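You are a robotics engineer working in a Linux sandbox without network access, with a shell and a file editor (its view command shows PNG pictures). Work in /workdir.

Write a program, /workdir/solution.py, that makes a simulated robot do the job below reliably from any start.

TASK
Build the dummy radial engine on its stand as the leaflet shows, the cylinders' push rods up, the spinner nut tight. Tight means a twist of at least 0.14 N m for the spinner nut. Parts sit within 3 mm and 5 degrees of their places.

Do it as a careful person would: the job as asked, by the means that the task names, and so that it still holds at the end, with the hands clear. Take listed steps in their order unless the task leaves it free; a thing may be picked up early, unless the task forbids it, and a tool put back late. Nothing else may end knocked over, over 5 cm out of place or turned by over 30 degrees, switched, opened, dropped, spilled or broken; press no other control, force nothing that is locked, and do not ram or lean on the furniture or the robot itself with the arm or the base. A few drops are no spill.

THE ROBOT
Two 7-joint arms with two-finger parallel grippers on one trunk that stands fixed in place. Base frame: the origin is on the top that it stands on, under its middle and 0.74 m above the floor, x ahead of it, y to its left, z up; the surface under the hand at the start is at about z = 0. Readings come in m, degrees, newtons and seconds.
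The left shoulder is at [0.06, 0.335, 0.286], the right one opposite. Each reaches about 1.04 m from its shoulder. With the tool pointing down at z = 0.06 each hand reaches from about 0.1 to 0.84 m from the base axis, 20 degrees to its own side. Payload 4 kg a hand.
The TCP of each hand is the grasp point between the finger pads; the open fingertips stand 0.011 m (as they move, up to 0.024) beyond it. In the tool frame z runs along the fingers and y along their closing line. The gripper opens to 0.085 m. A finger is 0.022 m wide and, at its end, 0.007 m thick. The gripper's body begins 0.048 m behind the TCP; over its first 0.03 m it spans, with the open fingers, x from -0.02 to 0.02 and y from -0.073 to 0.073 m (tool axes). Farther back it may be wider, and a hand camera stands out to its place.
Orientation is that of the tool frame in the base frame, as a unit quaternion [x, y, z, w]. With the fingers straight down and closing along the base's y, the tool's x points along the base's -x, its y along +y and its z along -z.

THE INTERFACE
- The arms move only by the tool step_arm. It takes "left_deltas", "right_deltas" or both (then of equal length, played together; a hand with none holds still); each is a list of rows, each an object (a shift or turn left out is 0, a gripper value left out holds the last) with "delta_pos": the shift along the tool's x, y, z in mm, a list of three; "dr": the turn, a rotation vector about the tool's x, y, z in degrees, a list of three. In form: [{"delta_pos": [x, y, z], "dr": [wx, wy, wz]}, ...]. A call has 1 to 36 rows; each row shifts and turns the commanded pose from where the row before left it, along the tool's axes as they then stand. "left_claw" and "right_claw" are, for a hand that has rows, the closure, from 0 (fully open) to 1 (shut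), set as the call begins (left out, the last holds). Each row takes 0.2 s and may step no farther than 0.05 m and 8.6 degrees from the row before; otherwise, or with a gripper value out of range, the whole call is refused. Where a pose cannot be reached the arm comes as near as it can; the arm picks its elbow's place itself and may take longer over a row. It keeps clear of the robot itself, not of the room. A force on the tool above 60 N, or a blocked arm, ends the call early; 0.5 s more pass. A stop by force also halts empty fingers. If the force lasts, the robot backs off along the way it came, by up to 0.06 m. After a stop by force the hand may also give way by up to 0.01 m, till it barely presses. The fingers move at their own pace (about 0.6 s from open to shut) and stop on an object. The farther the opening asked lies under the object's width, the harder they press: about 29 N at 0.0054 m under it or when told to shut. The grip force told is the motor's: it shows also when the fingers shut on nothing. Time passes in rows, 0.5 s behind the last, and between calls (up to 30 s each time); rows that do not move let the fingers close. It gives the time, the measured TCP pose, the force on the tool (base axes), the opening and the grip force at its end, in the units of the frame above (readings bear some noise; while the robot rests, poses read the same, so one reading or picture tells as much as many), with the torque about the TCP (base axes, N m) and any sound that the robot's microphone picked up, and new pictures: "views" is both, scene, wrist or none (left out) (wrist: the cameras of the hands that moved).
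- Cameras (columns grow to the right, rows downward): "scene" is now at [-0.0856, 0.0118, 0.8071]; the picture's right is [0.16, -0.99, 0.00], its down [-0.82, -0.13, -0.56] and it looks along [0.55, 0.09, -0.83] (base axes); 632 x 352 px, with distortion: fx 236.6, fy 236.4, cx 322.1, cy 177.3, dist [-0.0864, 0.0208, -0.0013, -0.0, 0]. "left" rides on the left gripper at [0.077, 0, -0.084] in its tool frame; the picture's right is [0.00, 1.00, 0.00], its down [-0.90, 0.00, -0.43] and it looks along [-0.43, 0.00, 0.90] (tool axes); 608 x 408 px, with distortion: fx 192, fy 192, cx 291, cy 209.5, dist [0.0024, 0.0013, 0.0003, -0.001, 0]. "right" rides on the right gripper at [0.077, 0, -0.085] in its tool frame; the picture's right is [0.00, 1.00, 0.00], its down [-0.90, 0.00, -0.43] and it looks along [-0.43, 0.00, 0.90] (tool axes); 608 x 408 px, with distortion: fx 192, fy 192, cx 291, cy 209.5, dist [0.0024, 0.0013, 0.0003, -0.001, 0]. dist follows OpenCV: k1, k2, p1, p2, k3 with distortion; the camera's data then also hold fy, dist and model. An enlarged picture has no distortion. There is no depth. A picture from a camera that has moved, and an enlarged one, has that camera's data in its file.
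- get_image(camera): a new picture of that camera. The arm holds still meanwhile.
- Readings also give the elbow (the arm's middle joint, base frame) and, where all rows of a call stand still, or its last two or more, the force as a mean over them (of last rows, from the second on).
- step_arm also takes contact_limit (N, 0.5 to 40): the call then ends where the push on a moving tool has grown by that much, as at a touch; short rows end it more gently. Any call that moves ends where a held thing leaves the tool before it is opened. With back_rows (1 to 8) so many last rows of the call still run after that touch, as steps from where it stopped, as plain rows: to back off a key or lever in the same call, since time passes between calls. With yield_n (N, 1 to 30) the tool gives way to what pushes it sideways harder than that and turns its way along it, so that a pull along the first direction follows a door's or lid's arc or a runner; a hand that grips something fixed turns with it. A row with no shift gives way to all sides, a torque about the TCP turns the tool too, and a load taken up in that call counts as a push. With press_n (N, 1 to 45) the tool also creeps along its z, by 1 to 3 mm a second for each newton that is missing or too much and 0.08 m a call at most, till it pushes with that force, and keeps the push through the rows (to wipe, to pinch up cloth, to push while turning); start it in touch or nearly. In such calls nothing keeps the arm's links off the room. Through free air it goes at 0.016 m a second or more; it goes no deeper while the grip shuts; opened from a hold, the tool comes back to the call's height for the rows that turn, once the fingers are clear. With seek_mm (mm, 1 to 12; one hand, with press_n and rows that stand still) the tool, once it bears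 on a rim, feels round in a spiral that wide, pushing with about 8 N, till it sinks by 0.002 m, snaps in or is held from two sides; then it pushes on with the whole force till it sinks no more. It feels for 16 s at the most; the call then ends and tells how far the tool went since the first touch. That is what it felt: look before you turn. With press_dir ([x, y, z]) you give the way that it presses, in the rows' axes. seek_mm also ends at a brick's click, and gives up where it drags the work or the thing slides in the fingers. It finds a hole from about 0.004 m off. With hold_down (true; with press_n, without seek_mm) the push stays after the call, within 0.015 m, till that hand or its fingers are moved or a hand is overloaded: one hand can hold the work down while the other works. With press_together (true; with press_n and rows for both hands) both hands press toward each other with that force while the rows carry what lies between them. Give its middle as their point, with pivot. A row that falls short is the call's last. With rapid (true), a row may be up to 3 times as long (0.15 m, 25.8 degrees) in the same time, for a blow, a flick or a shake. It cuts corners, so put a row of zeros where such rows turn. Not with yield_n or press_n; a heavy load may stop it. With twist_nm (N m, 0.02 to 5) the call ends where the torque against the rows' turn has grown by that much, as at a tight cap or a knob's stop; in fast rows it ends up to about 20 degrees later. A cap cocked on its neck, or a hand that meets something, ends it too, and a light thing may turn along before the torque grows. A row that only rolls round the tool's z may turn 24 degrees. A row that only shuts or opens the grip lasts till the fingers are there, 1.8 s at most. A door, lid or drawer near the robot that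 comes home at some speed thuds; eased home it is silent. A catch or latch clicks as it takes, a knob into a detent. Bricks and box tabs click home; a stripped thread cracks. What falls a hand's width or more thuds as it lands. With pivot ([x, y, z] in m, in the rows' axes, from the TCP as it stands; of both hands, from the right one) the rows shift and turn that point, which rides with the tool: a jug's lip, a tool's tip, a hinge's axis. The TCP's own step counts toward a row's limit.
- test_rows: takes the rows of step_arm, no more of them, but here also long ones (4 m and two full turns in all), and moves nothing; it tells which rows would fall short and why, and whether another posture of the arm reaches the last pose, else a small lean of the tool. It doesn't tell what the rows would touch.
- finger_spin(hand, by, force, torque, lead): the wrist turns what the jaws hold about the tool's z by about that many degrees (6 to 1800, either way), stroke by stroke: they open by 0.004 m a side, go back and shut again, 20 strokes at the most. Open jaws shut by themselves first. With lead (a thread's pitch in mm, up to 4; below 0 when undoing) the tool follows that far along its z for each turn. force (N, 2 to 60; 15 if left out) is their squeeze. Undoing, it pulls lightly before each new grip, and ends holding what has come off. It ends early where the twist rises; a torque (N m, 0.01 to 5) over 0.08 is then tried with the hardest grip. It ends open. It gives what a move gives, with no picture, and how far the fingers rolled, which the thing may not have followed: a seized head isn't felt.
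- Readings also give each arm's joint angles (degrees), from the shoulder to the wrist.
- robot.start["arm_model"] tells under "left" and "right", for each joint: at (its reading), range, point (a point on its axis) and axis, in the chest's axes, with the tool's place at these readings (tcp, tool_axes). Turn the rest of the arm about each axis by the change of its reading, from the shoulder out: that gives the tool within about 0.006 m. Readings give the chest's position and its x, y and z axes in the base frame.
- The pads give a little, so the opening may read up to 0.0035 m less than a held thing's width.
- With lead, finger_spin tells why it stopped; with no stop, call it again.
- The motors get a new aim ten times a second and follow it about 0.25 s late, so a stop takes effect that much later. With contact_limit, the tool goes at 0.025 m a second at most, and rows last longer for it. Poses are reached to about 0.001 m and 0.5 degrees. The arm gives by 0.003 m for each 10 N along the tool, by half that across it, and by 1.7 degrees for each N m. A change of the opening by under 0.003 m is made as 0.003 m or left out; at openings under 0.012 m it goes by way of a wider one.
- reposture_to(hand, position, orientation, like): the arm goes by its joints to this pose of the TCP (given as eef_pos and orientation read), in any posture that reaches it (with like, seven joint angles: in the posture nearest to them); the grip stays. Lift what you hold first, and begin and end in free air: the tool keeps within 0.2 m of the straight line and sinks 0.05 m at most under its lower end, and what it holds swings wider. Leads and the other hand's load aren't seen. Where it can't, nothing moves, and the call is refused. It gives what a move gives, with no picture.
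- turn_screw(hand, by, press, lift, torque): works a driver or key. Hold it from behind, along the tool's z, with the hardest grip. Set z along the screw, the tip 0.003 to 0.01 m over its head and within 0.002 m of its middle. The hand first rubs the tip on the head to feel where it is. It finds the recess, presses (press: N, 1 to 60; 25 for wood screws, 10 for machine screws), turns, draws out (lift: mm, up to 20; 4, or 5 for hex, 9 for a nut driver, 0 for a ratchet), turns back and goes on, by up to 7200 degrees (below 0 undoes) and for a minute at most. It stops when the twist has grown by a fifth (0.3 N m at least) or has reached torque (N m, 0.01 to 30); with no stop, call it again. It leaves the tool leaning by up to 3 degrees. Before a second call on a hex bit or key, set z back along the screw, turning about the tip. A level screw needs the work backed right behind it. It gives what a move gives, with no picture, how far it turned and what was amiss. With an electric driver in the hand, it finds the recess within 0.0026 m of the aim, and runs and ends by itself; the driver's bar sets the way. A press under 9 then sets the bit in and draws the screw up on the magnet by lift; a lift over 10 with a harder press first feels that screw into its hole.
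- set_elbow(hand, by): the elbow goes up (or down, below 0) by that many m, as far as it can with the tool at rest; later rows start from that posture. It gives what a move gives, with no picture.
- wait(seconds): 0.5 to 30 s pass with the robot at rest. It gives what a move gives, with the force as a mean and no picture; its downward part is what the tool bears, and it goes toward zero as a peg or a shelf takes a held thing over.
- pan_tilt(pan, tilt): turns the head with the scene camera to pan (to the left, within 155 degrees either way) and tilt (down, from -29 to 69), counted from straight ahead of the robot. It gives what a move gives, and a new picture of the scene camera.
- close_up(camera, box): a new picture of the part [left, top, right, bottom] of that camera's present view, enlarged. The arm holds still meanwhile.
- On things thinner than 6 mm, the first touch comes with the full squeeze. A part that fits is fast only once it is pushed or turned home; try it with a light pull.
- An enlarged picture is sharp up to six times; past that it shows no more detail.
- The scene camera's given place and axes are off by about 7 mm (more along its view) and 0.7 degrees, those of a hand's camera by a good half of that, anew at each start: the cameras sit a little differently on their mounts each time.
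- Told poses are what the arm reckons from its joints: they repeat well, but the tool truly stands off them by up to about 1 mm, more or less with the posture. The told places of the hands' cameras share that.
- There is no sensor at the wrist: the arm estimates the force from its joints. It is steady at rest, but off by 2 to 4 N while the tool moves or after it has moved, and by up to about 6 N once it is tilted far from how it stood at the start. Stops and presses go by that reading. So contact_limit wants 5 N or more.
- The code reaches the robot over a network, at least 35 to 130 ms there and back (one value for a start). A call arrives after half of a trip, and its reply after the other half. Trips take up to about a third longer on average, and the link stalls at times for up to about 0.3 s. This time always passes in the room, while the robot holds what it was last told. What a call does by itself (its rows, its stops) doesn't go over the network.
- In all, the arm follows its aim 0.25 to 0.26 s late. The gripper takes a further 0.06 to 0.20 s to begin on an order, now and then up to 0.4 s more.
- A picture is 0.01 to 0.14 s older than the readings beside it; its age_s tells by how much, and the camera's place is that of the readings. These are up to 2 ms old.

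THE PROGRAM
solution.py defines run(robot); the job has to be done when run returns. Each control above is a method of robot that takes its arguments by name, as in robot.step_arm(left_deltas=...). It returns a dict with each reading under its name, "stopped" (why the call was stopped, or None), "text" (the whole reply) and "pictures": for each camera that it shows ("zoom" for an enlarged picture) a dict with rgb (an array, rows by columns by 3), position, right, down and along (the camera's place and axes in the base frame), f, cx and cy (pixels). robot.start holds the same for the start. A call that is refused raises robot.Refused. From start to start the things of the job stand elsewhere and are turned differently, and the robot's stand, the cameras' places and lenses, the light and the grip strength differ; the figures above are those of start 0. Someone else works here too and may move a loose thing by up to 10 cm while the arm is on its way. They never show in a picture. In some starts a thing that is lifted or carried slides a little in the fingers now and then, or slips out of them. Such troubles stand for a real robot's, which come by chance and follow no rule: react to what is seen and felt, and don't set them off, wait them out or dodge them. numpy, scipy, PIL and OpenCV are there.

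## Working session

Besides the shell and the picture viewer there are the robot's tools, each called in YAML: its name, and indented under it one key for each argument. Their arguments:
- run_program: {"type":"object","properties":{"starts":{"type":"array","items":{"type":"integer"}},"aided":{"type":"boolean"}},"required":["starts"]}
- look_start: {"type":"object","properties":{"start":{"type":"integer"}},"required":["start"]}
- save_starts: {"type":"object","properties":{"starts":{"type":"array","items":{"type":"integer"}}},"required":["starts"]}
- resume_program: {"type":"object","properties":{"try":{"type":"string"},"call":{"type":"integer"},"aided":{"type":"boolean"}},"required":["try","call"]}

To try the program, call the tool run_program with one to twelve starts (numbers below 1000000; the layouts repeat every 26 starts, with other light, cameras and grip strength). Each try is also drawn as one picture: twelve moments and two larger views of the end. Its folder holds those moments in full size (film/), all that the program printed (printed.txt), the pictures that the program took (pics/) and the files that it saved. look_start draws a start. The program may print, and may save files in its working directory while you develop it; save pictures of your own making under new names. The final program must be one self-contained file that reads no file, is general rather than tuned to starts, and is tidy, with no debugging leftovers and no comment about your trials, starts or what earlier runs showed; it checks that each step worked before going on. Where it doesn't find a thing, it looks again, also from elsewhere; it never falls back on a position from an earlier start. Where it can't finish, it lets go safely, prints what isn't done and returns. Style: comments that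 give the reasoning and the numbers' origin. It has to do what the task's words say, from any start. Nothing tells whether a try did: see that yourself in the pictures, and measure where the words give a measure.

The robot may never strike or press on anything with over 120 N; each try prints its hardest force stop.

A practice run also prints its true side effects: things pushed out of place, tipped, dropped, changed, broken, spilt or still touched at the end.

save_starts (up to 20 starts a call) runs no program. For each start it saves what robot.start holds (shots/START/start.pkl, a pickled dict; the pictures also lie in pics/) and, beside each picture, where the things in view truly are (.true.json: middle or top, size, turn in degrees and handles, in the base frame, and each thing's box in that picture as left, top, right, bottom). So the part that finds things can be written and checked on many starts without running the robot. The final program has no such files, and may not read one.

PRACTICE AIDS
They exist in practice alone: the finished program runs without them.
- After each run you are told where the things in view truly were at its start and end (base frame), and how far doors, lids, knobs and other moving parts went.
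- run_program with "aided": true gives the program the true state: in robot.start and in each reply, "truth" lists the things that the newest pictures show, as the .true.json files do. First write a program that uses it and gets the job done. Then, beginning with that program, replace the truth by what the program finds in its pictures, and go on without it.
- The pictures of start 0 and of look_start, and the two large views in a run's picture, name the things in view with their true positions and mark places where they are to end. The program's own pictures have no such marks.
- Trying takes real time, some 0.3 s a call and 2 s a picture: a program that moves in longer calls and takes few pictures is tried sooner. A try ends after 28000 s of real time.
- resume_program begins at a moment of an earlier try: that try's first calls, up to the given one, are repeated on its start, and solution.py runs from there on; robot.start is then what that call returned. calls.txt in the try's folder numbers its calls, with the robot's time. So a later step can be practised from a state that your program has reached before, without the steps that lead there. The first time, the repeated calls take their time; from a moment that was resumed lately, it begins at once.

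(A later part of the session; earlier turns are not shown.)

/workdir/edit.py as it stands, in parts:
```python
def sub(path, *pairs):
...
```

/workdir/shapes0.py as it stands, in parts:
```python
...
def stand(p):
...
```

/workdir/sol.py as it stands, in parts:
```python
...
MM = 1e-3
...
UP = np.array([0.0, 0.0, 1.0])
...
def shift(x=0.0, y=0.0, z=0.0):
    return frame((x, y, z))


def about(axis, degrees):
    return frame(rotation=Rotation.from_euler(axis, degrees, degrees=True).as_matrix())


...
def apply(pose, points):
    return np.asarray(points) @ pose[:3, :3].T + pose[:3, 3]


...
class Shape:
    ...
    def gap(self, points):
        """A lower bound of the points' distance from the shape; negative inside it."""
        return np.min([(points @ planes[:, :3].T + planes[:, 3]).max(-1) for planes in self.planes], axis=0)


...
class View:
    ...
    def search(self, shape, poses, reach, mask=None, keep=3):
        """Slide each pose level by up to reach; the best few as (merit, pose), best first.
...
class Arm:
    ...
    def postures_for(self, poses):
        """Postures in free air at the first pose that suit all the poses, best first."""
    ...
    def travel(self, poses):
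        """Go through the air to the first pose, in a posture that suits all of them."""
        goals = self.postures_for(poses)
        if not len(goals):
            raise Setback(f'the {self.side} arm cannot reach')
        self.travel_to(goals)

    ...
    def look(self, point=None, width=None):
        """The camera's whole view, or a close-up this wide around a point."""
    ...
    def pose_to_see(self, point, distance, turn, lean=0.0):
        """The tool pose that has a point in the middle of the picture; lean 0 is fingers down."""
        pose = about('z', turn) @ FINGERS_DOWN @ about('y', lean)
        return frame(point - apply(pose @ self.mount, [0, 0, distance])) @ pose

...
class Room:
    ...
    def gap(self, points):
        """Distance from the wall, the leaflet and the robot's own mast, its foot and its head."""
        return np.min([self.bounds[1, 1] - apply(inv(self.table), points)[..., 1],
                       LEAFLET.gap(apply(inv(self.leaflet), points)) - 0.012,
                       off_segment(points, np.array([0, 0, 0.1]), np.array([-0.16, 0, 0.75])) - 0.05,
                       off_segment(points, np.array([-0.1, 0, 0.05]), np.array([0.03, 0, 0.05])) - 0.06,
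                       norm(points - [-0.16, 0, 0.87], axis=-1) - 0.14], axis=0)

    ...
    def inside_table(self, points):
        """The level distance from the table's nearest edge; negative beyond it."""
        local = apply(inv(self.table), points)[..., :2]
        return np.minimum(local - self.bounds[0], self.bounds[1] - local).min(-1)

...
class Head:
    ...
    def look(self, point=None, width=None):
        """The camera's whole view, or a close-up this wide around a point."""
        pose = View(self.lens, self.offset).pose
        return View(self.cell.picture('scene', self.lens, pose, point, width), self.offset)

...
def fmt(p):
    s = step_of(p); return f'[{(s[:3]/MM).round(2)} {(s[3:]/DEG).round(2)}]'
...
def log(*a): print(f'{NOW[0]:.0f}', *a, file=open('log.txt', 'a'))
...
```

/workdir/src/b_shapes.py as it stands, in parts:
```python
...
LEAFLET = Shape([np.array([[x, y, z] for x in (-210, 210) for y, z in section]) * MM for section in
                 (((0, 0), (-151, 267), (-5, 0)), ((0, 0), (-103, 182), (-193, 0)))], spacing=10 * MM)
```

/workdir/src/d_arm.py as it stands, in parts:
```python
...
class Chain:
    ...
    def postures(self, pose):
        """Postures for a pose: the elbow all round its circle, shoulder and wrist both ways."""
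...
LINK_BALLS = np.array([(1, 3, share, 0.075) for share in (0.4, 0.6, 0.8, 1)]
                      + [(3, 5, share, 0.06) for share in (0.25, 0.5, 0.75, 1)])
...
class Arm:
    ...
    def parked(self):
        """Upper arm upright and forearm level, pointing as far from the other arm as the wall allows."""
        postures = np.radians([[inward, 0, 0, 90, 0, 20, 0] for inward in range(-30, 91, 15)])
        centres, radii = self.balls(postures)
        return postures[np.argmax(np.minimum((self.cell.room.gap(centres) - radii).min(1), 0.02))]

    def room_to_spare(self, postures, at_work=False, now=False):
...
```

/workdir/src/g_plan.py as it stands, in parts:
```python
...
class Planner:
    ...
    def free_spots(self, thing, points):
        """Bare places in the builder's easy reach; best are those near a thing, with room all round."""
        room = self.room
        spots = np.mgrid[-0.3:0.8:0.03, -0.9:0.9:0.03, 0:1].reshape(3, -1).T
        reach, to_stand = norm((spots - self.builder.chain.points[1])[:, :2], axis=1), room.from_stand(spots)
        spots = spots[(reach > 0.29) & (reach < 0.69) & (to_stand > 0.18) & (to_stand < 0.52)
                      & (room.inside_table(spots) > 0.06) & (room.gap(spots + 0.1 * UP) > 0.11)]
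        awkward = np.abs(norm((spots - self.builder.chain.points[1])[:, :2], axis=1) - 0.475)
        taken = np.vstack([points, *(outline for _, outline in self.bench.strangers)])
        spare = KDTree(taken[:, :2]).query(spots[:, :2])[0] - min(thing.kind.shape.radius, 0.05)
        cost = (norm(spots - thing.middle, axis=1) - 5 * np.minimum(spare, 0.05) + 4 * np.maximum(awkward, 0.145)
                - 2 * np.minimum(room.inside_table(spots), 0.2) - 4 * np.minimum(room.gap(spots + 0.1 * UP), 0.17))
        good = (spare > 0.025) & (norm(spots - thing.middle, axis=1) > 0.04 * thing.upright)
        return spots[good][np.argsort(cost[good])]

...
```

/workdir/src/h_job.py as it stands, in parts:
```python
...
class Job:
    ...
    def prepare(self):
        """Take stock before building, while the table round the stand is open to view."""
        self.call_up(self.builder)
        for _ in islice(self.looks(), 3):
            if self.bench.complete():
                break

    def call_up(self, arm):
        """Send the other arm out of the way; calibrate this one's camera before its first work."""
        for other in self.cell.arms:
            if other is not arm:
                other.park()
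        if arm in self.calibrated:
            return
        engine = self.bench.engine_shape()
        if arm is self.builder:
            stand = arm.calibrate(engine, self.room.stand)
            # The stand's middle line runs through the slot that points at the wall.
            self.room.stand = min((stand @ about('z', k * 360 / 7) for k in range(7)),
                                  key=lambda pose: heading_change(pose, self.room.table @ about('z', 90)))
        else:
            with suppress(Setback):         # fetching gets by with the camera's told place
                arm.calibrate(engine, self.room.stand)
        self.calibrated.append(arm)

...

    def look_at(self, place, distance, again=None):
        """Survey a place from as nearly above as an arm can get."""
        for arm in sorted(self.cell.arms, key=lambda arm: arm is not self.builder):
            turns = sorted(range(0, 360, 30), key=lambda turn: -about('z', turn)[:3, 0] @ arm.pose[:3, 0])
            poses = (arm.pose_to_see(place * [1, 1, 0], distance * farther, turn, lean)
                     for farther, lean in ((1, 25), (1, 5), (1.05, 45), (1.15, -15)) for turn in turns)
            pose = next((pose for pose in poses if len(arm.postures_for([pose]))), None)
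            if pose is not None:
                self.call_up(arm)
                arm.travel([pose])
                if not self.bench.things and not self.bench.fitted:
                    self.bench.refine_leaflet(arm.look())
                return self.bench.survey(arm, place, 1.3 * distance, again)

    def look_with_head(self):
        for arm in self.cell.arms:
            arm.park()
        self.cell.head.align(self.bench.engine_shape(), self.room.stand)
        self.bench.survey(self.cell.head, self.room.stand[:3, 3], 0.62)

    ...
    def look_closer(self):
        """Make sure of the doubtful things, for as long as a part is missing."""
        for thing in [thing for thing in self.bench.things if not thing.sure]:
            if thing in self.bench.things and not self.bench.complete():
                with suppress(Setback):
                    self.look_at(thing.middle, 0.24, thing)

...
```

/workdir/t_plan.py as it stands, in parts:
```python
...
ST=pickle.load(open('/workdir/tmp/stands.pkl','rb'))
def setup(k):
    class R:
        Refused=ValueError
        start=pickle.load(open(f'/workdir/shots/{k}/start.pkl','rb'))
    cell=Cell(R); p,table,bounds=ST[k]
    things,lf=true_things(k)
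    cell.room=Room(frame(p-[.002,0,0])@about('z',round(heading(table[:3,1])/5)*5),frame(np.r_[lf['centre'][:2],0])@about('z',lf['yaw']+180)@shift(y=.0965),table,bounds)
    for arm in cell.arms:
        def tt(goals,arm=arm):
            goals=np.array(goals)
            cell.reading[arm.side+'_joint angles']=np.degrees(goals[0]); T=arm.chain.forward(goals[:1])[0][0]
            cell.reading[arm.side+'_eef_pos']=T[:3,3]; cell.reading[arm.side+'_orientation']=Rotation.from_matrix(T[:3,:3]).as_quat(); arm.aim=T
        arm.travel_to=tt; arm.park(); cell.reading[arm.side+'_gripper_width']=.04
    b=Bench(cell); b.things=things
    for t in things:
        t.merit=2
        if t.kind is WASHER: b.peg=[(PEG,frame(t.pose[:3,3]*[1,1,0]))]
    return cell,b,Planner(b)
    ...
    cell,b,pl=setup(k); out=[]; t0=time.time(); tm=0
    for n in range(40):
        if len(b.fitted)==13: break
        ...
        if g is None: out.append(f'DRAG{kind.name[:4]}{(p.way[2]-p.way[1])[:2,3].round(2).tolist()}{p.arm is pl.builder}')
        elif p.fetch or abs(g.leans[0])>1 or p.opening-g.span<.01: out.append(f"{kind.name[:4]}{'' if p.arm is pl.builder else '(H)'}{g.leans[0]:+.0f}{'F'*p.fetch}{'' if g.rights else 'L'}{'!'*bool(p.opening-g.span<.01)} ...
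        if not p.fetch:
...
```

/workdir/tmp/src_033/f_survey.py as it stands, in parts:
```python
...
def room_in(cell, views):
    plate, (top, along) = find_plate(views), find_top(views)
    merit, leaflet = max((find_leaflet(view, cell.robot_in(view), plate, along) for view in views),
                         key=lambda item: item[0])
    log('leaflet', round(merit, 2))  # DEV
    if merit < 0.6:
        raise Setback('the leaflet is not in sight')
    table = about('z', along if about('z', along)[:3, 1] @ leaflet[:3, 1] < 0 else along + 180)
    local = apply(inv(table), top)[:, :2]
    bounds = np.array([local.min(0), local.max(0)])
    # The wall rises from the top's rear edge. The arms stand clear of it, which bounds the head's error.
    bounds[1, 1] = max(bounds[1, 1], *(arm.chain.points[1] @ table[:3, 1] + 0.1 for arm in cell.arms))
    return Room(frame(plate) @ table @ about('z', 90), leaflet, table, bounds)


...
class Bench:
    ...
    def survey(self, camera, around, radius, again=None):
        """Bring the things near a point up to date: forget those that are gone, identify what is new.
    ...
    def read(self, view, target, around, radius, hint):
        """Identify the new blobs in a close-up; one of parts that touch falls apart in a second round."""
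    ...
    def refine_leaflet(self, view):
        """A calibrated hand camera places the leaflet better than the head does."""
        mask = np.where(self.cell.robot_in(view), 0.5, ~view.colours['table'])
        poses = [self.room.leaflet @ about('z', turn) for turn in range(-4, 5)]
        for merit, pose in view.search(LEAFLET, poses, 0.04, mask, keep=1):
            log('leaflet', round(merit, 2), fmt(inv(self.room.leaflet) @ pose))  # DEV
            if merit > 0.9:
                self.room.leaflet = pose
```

```bash
cd /workdir && python - <<'EOF'
from edit import sub
sub('b_shapes.py',"((0, 0), (-103, 182), (-193, 0))","((-6, 0), (-105, 180), (-193, 0))")
sub('f_survey.py',
 """    # The wall rises from the top's rear edge. The arms stand clear of it, which bounds the head's error.
    bounds[1, 1] = max(bounds[1, 1], *(arm.chain.points[1] @ table[:3, 1] + 0.1 for arm in cell.arms))
""","""    # The wall rises from the top's rear edge. The head may put that 20 mm too far off, but the arms stand clear of it.
    bounds[1, 1] = max(bounds[1, 1] - 0.02, *(arm.chain.points[1] @ table[:3, 1] + 0.095 for arm in cell.arms))
""",
 ("        poses = [self.room.leaflet @ about('z', turn) for turn in range(-4, 5)]\n",None),
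 """        for mm, degrees in (12, 2), (4, 0.7):
            poses = [self.room.leaflet @ shift(x * mm * MM, y * mm * MM) @ about('z', turn * degrees)
                     for x, y, turn in product(range(-2, 3), repeat=3)]
            for merit, pose in view.search(LEAFLET, poses, 0, mask, keep=1):
                log('leaflet', round(merit, 2), fmt(inv(self.room.leaflet) @ pose))  # DEV
                if merit > 1.2:
                    self.room.leaflet = pose
""")
sub('h_job.py',
 """        self.call_up(self.builder)
        for _ in islice""","""        self.call_up(self.builder)
        if arm := self.hover(self.room.stand[:3, 3], 0.48, facing=-self.room.leaflet[:3, 1]):
            self.bench.refine_leaflet(arm.look())
        for _ in islice""",
 ('    def look_at(self, place, distance, again=None):','    def look_with_head'),
 '''    def hover(self, place, distance, facing=None):
        """Bring a hand's camera as nearly above a place as it can get; gives that arm, if there is one.

        facing: the way that should lie at the picture's top, where the fingers hide nothing.
        """
        for arm in sorted(self.cell.arms, key=lambda arm: arm is not self.builder):
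            top = arm.pose[:3, 0] if facing is None else facing
            turns = sorted(range(0, 360, 30), key=lambda turn: -about('z', turn)[:3, 0] @ top)
            for (farther, lean), turn in product(((1, 25), (1, 5), (1.05, 45), (1.15, -15)), turns):
                pose = arm.pose_to_see(place * [1, 1, 0], distance * farther, turn, lean)
                if len(arm.postures_for([pose])):
                    with suppress(Setback):
                        self.call_up(arm)
                        arm.travel([pose])
                        return arm
                    break
        return None

    def look_at(self, place, distance, again=None):
        if arm := self.hover(place, distance):
            self.bench.survey(arm, place, 1.3 * distance, again)

''',
 """                with suppress(Setback):
                    self.look_at(thing.middle, 0.24, thing)""","""                self.look_at(thing.middle, 0.24, thing)""")
sub('g_plan.py',
 """        good = (spare > 0.025)""","""        cost += apply(inv(room.leaflet), spots)[:, 1] < 0        # behind the leaflet the arms can hardly move
        good = (spare > 0.025)""")
EOF
./build.sh; python - <<'EOF'
import re
s=open('/workdir/t_plan.py').read()
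s=s.replace("""{'d'*(len(p.way)>3)}")""","""{'d'*(len(p.way)>3)}"+(f"@{p.goal[0][0,3]:.2f},{p.goal[0][1,3]:.2f}"+'BEHIND'*bool((inv(cell.room.leaflet)@p.goal[0])[1,3]<0))*p.fetch)""")
s=s.replace("p,table,bounds=ST[k]","p,table,bounds=ST[k]; bounds=np.array(bounds); bounds[1,1]=p@table[:3,1]+.638")
open('/workdir/t_plan.py','w').write(s)
EOF
python tmp/t_leaf2.py '034' | sed -E 's/ +/ /g';  (python t_plan.py 0 1 2 3 4 5 6 7 8 9 10 11 12 > tmp/p1.txt &  python t_plan.py 13 14 15 16 17 18 19 20 21 22 23 24 25 > tmp/p2.txt; wait); cat tmp/p1.txt tmp/p2.txt
```

```text
034_start208 [[14.54 5.82 0. ] [ 0. 0. -1.75]] -> ('[[0.26 1.5 0. ] [ 0. 0. -0.42]]', 1.06) 0.6
034_start210 [[7.1 5.88 0. ] [ 0. 0. -0.51]] -> ('[[-1.15 0.12 0. ] [0. 0. 0.16]]', 1.15) 0.5
034_start212 [[ 2.32 -6.56 0. ] [ 0. 0. -0.11]] -> ('[[-4.72 4.17 0. ] [0. 0. 2.56]]', 1.32) 0.7
034_start218 [[15.38 3.14 0. ] [0. 0. 1.79]] -> ('[[3.01 2.78 0. ] [ 0. 0. -0.21]]', 1.68) 0.6
034_start219 [[ 6.02 -6.61 0. ] [0. 0. 1.87]] -> ('[[ 0.89 1.66 -0. ] [ 0. 0. -0.79]]', 1.64) 0.6
034_start220 [[ 12.5 -10.22 0. ] [0. 0. 2.38]] -> ('[[-3.99 1.24 0. ] [0. 0. 0.38]]', 1.31) 0.6
034_start223 [[12.38 -2.89 0. ] [0. 0. 1.05]] -> ('[[-0.43 2.47 -0. ] [ 0. 0. -0.28]]', 1.69) 0.6
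034_start225 [[ 3.28 -2.15 0. ] [0. 0. 2.99]] -> ('[[-2.2 0.46 -0. ] [0. 0. 0.32]]', 1.09) 0.6
034_start227 [[-0.1 -0.31 0. ] [ 0. 0. -1.96]] -> ('[[-0.76 -2.56 -0. ] [ 0. 0. -0.63]]', 1.14) 0.6
034_start230 [[-15.74 0.51 0. ] [0. 0. 2.48]] -> ('[[-0.58 2.71 0. ] [0. 0. 0.48]]', 1.69) 0.6
034_start231 [[ 1.53 11.86 0. ] [ 0. 0. -2.07]] -> ('[[ 1.09 -0.14 0. ] [ 0. 0. -0.74]]', 1.45) 0.7
034_start232 [[2.55 5.38 0. ] [0. 0. 0.31]] -> ('[[-3.44 2.55 0. ] [0. 0. 0.97]]', 1.44) 0.7
0 cyli+0F@0.27,-0.03 driv+15 prop+30 spin+0FL@0.59,0.31 spin-30F@0.39,-0.00 [26s max 22]
1 cyli+15 cyli+30F@0.64,0.22 cyli+15 cove+15 driv+15 prop+15 wash+30 spin-30F@0.63,0.24 spin+0F@0.66,0.21 spin+0F@0.63,0.24 spin+0F@0.66,0.21 spin+0F@0.63,0.24 spin+0F@0.66,0.21 spin+0F@0.63,0.24 spin+0F@0.66,0.21 spin+0F@0.63,0.24 spin+0F@0.66,0.21 spin+0F@0.63,0.24 spin+0F@0.66,0.21 spin+0F@0.63,0.24 spin+0F@0.66,0.21 spin+0F@0.63,0.24 spin+0F@0.66,0.21 spin+0F@0.63,0.24 spin+0F@0.66,0.21 spin+0F@0.63,0.24 spin+0F@0.66,0.21 spin+0F@0.63,0.24 spin+0F@0.66,0.21 spin+0F@0.63,0.24 spin+0F@0.66,0.21 spin+0F@0.63,0.24 spin+0F@0.66,0.21 spin+0F@0.63,0.24 [51s max 2]
2 cyli+15Fd@0.31,-0.02 cyli+0F@0.28,0.02 igni+15 spin-30F@0.66,0.18 [5s max 1]
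3 driv+0F@0.63,0.15 DRAGprop[0.05, 0.02]True cyli-15 cyli-30 cove+15 igni+30 wash+15 spin-30F@0.60,0.18 [6s max 1]
4 spin(H)+30FLd@0.61,0.20 DRAGprop[0.0, 0.05]True cyli+15 cyli-15 cove+15 igni-30 driv+30 wash+30 spin+0FL@0.60,0.19 spin+60F@0.60,0.21 [18s max 10]
5 driv+0F@0.63,0.12 DRAGprop[-0.04, 0.0]False cyli-15 igni+15 prop+15 wash+45 spin-30F@0.60,0.12 [6s max 1]
6 cyli+15 cyli+15F@0.66,0.21 cyli+15 cove+15 wash+45 spin+15FL@0.63,0.22 spin+60F@0.63,0.24 [9s max 2]
7 cyli+0F@0.46,0.34 DRAGprop[-0.05, -0.02]True cove+15 igni+45 driv+15 wash+15 spin+0FL@0.60,0.19 spin+60F@0.60,0.21 [6s max 1]
8 spin(H)-30Fd@0.15,-0.21BEHIND cyli+15 cyli+15! cove+15 igni+30 wash+30 [6s max 1]
9 driv+0F@0.48,0.21 cyli+15Fd@0.42,0.33 cove+15 igni+30 prop(H)+0Fd@0.51,0.15 wash+45 spin-15FL@0.48,0.13 spin+60F@0.48,0.15 [8s max 1]
10 cyli+15 cyli+15F@0.63,0.19 cove+15 igni+30 wash+30 spin+0FL@0.25,0.07 spin-45F@0.60,0.15 [7s max 1]
11 cyli+15Fd@0.28,0.10 cyli+15 cyli+15 cove+15 igni+15 driv+15 prop+15d wash+45 spin+0FL@0.64,0.26 spin+60F@0.63,0.24 spin+0F@0.66,0.21 spin+0F@0.63,0.24 spin+0F@0.66,0.21 spin+0F@0.63,0.24 spin+0F@0.66,0.21 spin+0F@0.63,0.24 spin+0F@0.66,0.21 spin+0F@0.63,0.24 spin+0F@0.66,0.21 spin+0F@0.63,0.24 spin+0F@0.66,0.21 spin+0F@0.63,0.24 spin+0F@0.66,0.21 spin+0F@0.63,0.24 spin+0F@0.66,0.21 spin+0F@0.63,0.24 spin+0F@0.66,0.21 spin+0F@0.63,0.24 spin+0F@0.66,0.21 spin+0F@0.63,0.24 spin+0F@0.66,0.21 spin+0F@0.63,0.24 spin+0F@0.66,0.21 spin+0F@0.63,0.24 spin+0F@0.66,0.21 [49s max 2]
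12 driv+0F@0.63,-0.18 spin+0FLd@0.70,-0.22 cyli+15 cyli-15 cyli-15 cyli-45 cyli+30F@0.30,-0.12 cove+15 spin-45F@0.66,-0.21 [7s max 1]
13 cyli+0F@0.29,-0.12 cyli+0F@0.69,-0.27 cyli+30F@0.28,-0.07 cyli+45F@0.26,-0.07 cyli+45F@0.26,-0.06 igni+30 driv+15 spin+15FL@0.67,-0.20 spin+60F@0.66,-0.21 [11s max 3]
14 spin+30FLd@0.62,0.29 cyli-15 cyli-15 cove+30 igni+15 wash+15 spin-30F@0.63,0.21 [5s max 1]
15 DRAGprop[0.03, 0.06]True cyli+0! cyli+30F@0.65,0.22 cove+15 driv+15 spin+60F@0.63,0.24 [6s max 1]
16 cyli+15F@0.67,0.32 cyli+15 cyli+30F@0.64,0.20 driv-30 wash+30 spin+30FL@0.63,0.19 spin+60F@0.63,0.21 [7s max 1]
17 cyli+0! cyli+15 cyli-30 cyli+0F@0.65,-0.13 cyli+30F@0.63,-0.12 spin+60F@0.66,-0.18 [7s max 2]
18 driv+0F@0.63,0.24 DRAGprop[0.03, 0.05]True cyli+15 cyli-15 cyli+15F@0.71,0.29 wash+15 spin-30F@0.39,0.39 [5s max 1]
19 cyli+30Fd@0.61,-0.23 cyli+0! cyli-15 cyli-30 cyli-45 cyli+30F@0.63,-0.21 cyli+45F@0.64,-0.26 cove+15 igni+15 spin+0FL@0.62,-0.13 spin-45F@0.63,-0.15 [11s max 2]
20 cyli+15 cyli-15 cyli-45 cyli+30F@0.26,-0.04 cyli+30F@0.26,-0.04 igni+15 spin+0FL@0.60,-0.16 spin+60F@0.60,-0.18 [8s max 2]
21 cyli+15 cyli+30F@0.67,0.26 cyli+15 cove+15 igni+15 driv+45 prop+15 wash+30 spin-30F@0.63,0.24 spin+0F@0.66,0.21 spin+0F@0.63,0.24 spin+0F@0.66,0.21 spin+0F@0.63,0.24 spin+0F@0.66,0.21 spin+0F@0.63,0.24 spin+0F@0.66,0.21 spin+0F@0.63,0.24 spin+0F@0.66,0.21 spin+0F@0.63,0.24 spin+0F@0.66,0.21 spin+0F@0.63,0.24 spin+0F@0.66,0.21 spin+0F@0.63,0.24 spin+0F@0.66,0.21 spin+0F@0.63,0.24 spin+0F@0.66,0.21 spin+0F@0.63,0.24 spin+0F@0.66,0.21 spin+0F@0.63,0.24 spin+0F@0.66,0.21 spin+0F@0.63,0.24 spin+0F@0.66,0.21 spin+0F@0.63,0.24 spin+0F@0.66,0.21 spin+0F@0.63,0.24 [52s max 2]
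22 cyli+0F@0.63,0.26 cove+15 igni+30 driv+15 prop+15 wash+30 spin+0FL@0.60,0.16 spin+60F@0.60,0.18 [7s max 1]
23 driv+0F@0.60,0.24 cyli+0F@0.67,0.28 spin+0FL@0.71,0.12 igni+30 wash+15 spin-0FL@0.63,0.10 spin-45F@0.63,0.12 [22s max 14]
24 cyli+0F@0.63,0.03 cyli-15 cyli-30 cove+15 igni+30 driv+15 spin-30F@0.60,0.21 [5s max 1]
25 driv+0F@0.63,0.27 cyli+15 cyli+30F@0.67,0.20 cyli+15 cove+15 igni+30 driv+15 prop+15d wash+15 spin+30FL@0.64,0.23 spin+60F@0.63,0.24 spin+0F@0.66,0.21 spin+0F@0.63,0.18 spin+0F@0.66,0.21 spin+0F@0.63,0.18 spin+0F@0.66,0.21 spin+0F@0.63,0.18 spin+0F@0.66,0.21 spin+0F@0.63,0.18 spin+0F@0.66,0.21 spin+0F@0.63,0.18 spin+0F@0.66,0.21 spin+0F@0.63,0.18 spin+0F@0.66,0.21 spin+0F@0.63,0.18 spin+0F@0.66,0.21 spin+0F@0.63,0.18 spin+0F@0.66,0.21 spin+0F@0.63,0.18 spin+0F@0.66,0.21 spin+0F@0.63,0.18 spin+0F@0.66,0.21 spin+0F@0.63,0.18 spin+0F@0.66,0.21 spin+0F@0.63,0.18 [49s max 2]
```

```bash
cd /workdir && python - <<'EOF'
from edit import sub
sub('g_plan.py',
 """        cost += apply(inv(room.leaflet), spots)[:, 1] < 0        # behind the leaflet the arms can hardly move
""","",
 '''"""Bare places in the builder's easy reach; best are those near a thing, with room all round."""''',
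 '''"""Bare places before the leaflet and in the builder's reach; best are those near a thing, with room all round."""''',
 """                      & (room.inside_table(spots) > 0.06) & (room.gap(spots + 0.1 * UP) > 0.11)]
""","""                      & (room.inside_table(spots) > 0.06) & (room.gap(spots + 0.1 * UP) > 0.11)
                      & (apply(inv(room.leaflet), spots)[:, 1] > -0.02)]
""")
sub('d_arm.py',
 """        return postures[np.argmax(np.minimum((self.cell.room.gap(centres) - radii).min(1), 0.02))]
""","""        from_elbow_on = (self.cell.room.gap(centres) - radii)[:, len(LINK_BALLS) // 2:]
        return postures[np.argmax(np.minimum(from_elbow_on.min(1), 0.02))]
""")
sub('f_survey.py',"if merit > 1.2:","if merit > 1:")
EOF
./build.sh; sed -i 's/for n in range(40):/for n in range(26):/' t_plan.py; (python t_plan.py 0 1 2 3 4 5 6 7 8 9 10 11 12 > tmp/p1.txt &  python t_plan.py 13 14 15 16 17 18 19 20 21 22 23 24 25 > tmp/p2.txt; wait); cat tmp/p1.txt tmp/p2.txt | cut -c1-260
```

```text
0 cyli+0F@0.27,-0.03 driv+15 prop+30 spin+0FL@0.59,0.31 spin-30F@0.39,-0.00 [24s max 20]
1 cyli+15 cyli+30F@0.64,0.22 cove+15 driv+15 wash+30 spin-30F@0.63,0.24 [5s max 1]
2 cyli+15Fd@0.31,-0.02 cyli+0F@0.28,0.02 igni+15 spin-30F@0.66,0.18 [4s max 1]
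3 driv+0F@0.63,0.15 DRAGprop[0.05, 0.02]True cyli-15 cyli-30 cove+15 igni+30 wash+15 spin-30F@0.60,0.18 [5s max 1]
4 spin(H)+30FLd@0.61,0.20 DRAGprop[0.0, 0.05]True cyli+15 cyli-15 cove+15 igni-30 driv+30 wash+30 spin+0FL@0.60,0.19 spin+60F@0.60,0.21 [15s max 8]
5 driv+0F@0.63,0.12 DRAGprop[-0.04, 0.0]False cyli-15 igni+15 prop+15 wash+45 spin-30F@0.60,0.12 [6s max 1]
6 cyli+15 cyli+15F@0.66,0.21 cove+15 wash+45 spin+15FL@0.63,0.22 spin+60F@0.63,0.24 [8s max 2]
7 cyli+0F@0.46,0.34 DRAGprop[-0.05, -0.02]True cove+15 igni+45 driv+15 wash+15 spin+0FL@0.60,0.19 spin+60F@0.60,0.21 [6s max 1]
8 spin+15FLd@0.55,0.32 cyli+15 cyli+15! cove+15 igni+30 wash+30 spin+60F@0.60,0.21 [7s max 1]
9 driv+0F@0.48,0.21 cyli+15Fd@0.42,0.33 cove+15 igni+30 prop(H)+0Fd@0.51,0.15 wash+45 spin-15FL@0.48,0.13 spin+60F@0.48,0.15 [8s max 1]
10 cyli+15 cyli+15F@0.63,0.19 cove+15 igni+30 wash+30 spin+0FL@0.25,0.07 spin-45F@0.60,0.15 [7s max 1]
11 cyli+15Fd@0.28,0.10 cyli+15 cove+15 igni+15 prop+15d wash+45 spin+0FL@0.64,0.26 spin+60F@0.63,0.24 [7s max 1]
12 driv+0F@0.63,-0.18 spin+0FLd@0.70,-0.22 cyli+15 cyli-15 cyli-15 cyli-45 cyli+30F@0.30,-0.12 cove+15 spin-45F@0.66,-0.21 [7s max 1]
13 cyli+0F@0.29,-0.12 cyli+0F@0.69,-0.27 cyli+30F@0.28,-0.07 cyli+45F@0.26,-0.07 cyli+45F@0.26,-0.06 igni+30 driv+15 spin+15FL@0.67,-0.20 spin+60F@0.66,-0.21 [11s max 2]
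14 spin+30FLd@0.62,0.29 cyli-15 cyli-15 cove+30 igni+15 wash+15 spin-30F@0.63,0.21 [5s max 1]
15 DRAGprop[0.03, 0.06]True cyli+0! cyli+30F@0.65,0.22 cove+15 driv+15 spin+60F@0.63,0.24 [5s max 1]
16 cyli+15F@0.67,0.32 cyli+15 cyli+30F@0.64,0.20 driv-30 wash+30 spin+30FL@0.63,0.19 spin+60F@0.63,0.21 [7s max 1]
17 cyli+0! cyli+15 cyli-30 cyli+0F@0.65,-0.13 cyli+30F@0.63,-0.12 spin+60F@0.66,-0.18 [6s max 1]
18 driv+0F@0.63,0.24 DRAGprop[0.03, 0.05]True cyli+15 cyli-15 cyli+15F@0.71,0.29 wash+15 spin-30F@0.39,0.39 [5s max 1]
19 cyli+30Fd@0.61,-0.23 cyli+0! cyli-15 cyli-30 cyli-45 cyli+30F@0.63,-0.21 cyli+45F@0.64,-0.26 cove+15 igni+15 spin+0FL@0.62,-0.13 spin-45F@0.63,-0.15 [10s max 2]
20 cyli+15 cyli-15 cyli-45 cyli+30F@0.26,-0.04 cyli+30F@0.26,-0.04 igni+15 spin+0FL@0.60,-0.16 spin+60F@0.60,-0.18 [8s max 2]
21 cyli-30 cove+15 driv+45 wash+30 spin-30F@0.63,0.24 [6s max 1]
22 cyli+0F@0.63,0.26 cove+15 igni+30 driv+15 prop+15 wash+30 spin+0FL@0.60,0.16 spin+60F@0.60,0.18 [7s max 1]
23 driv+0F@0.60,0.24 cyli+0F@0.67,0.28 spin+0FL@0.71,0.12 igni+30 wash+15 spin-0FL@0.63,0.10 spin-45F@0.63,0.12 [10s max 2]
24 cyli+0F@0.63,0.03 cyli-15 cyli-30 cove+15 igni+30 driv+15 spin-30F@0.60,0.21 [5s max 1]
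25 driv+0F@0.63,0.27 cyli+15 cyli+30F@0.67,0.20 igni+30 wash+15 spin+30FL@0.64,0.23 spin+60F@0.63,0.24 [6s max 1]
```

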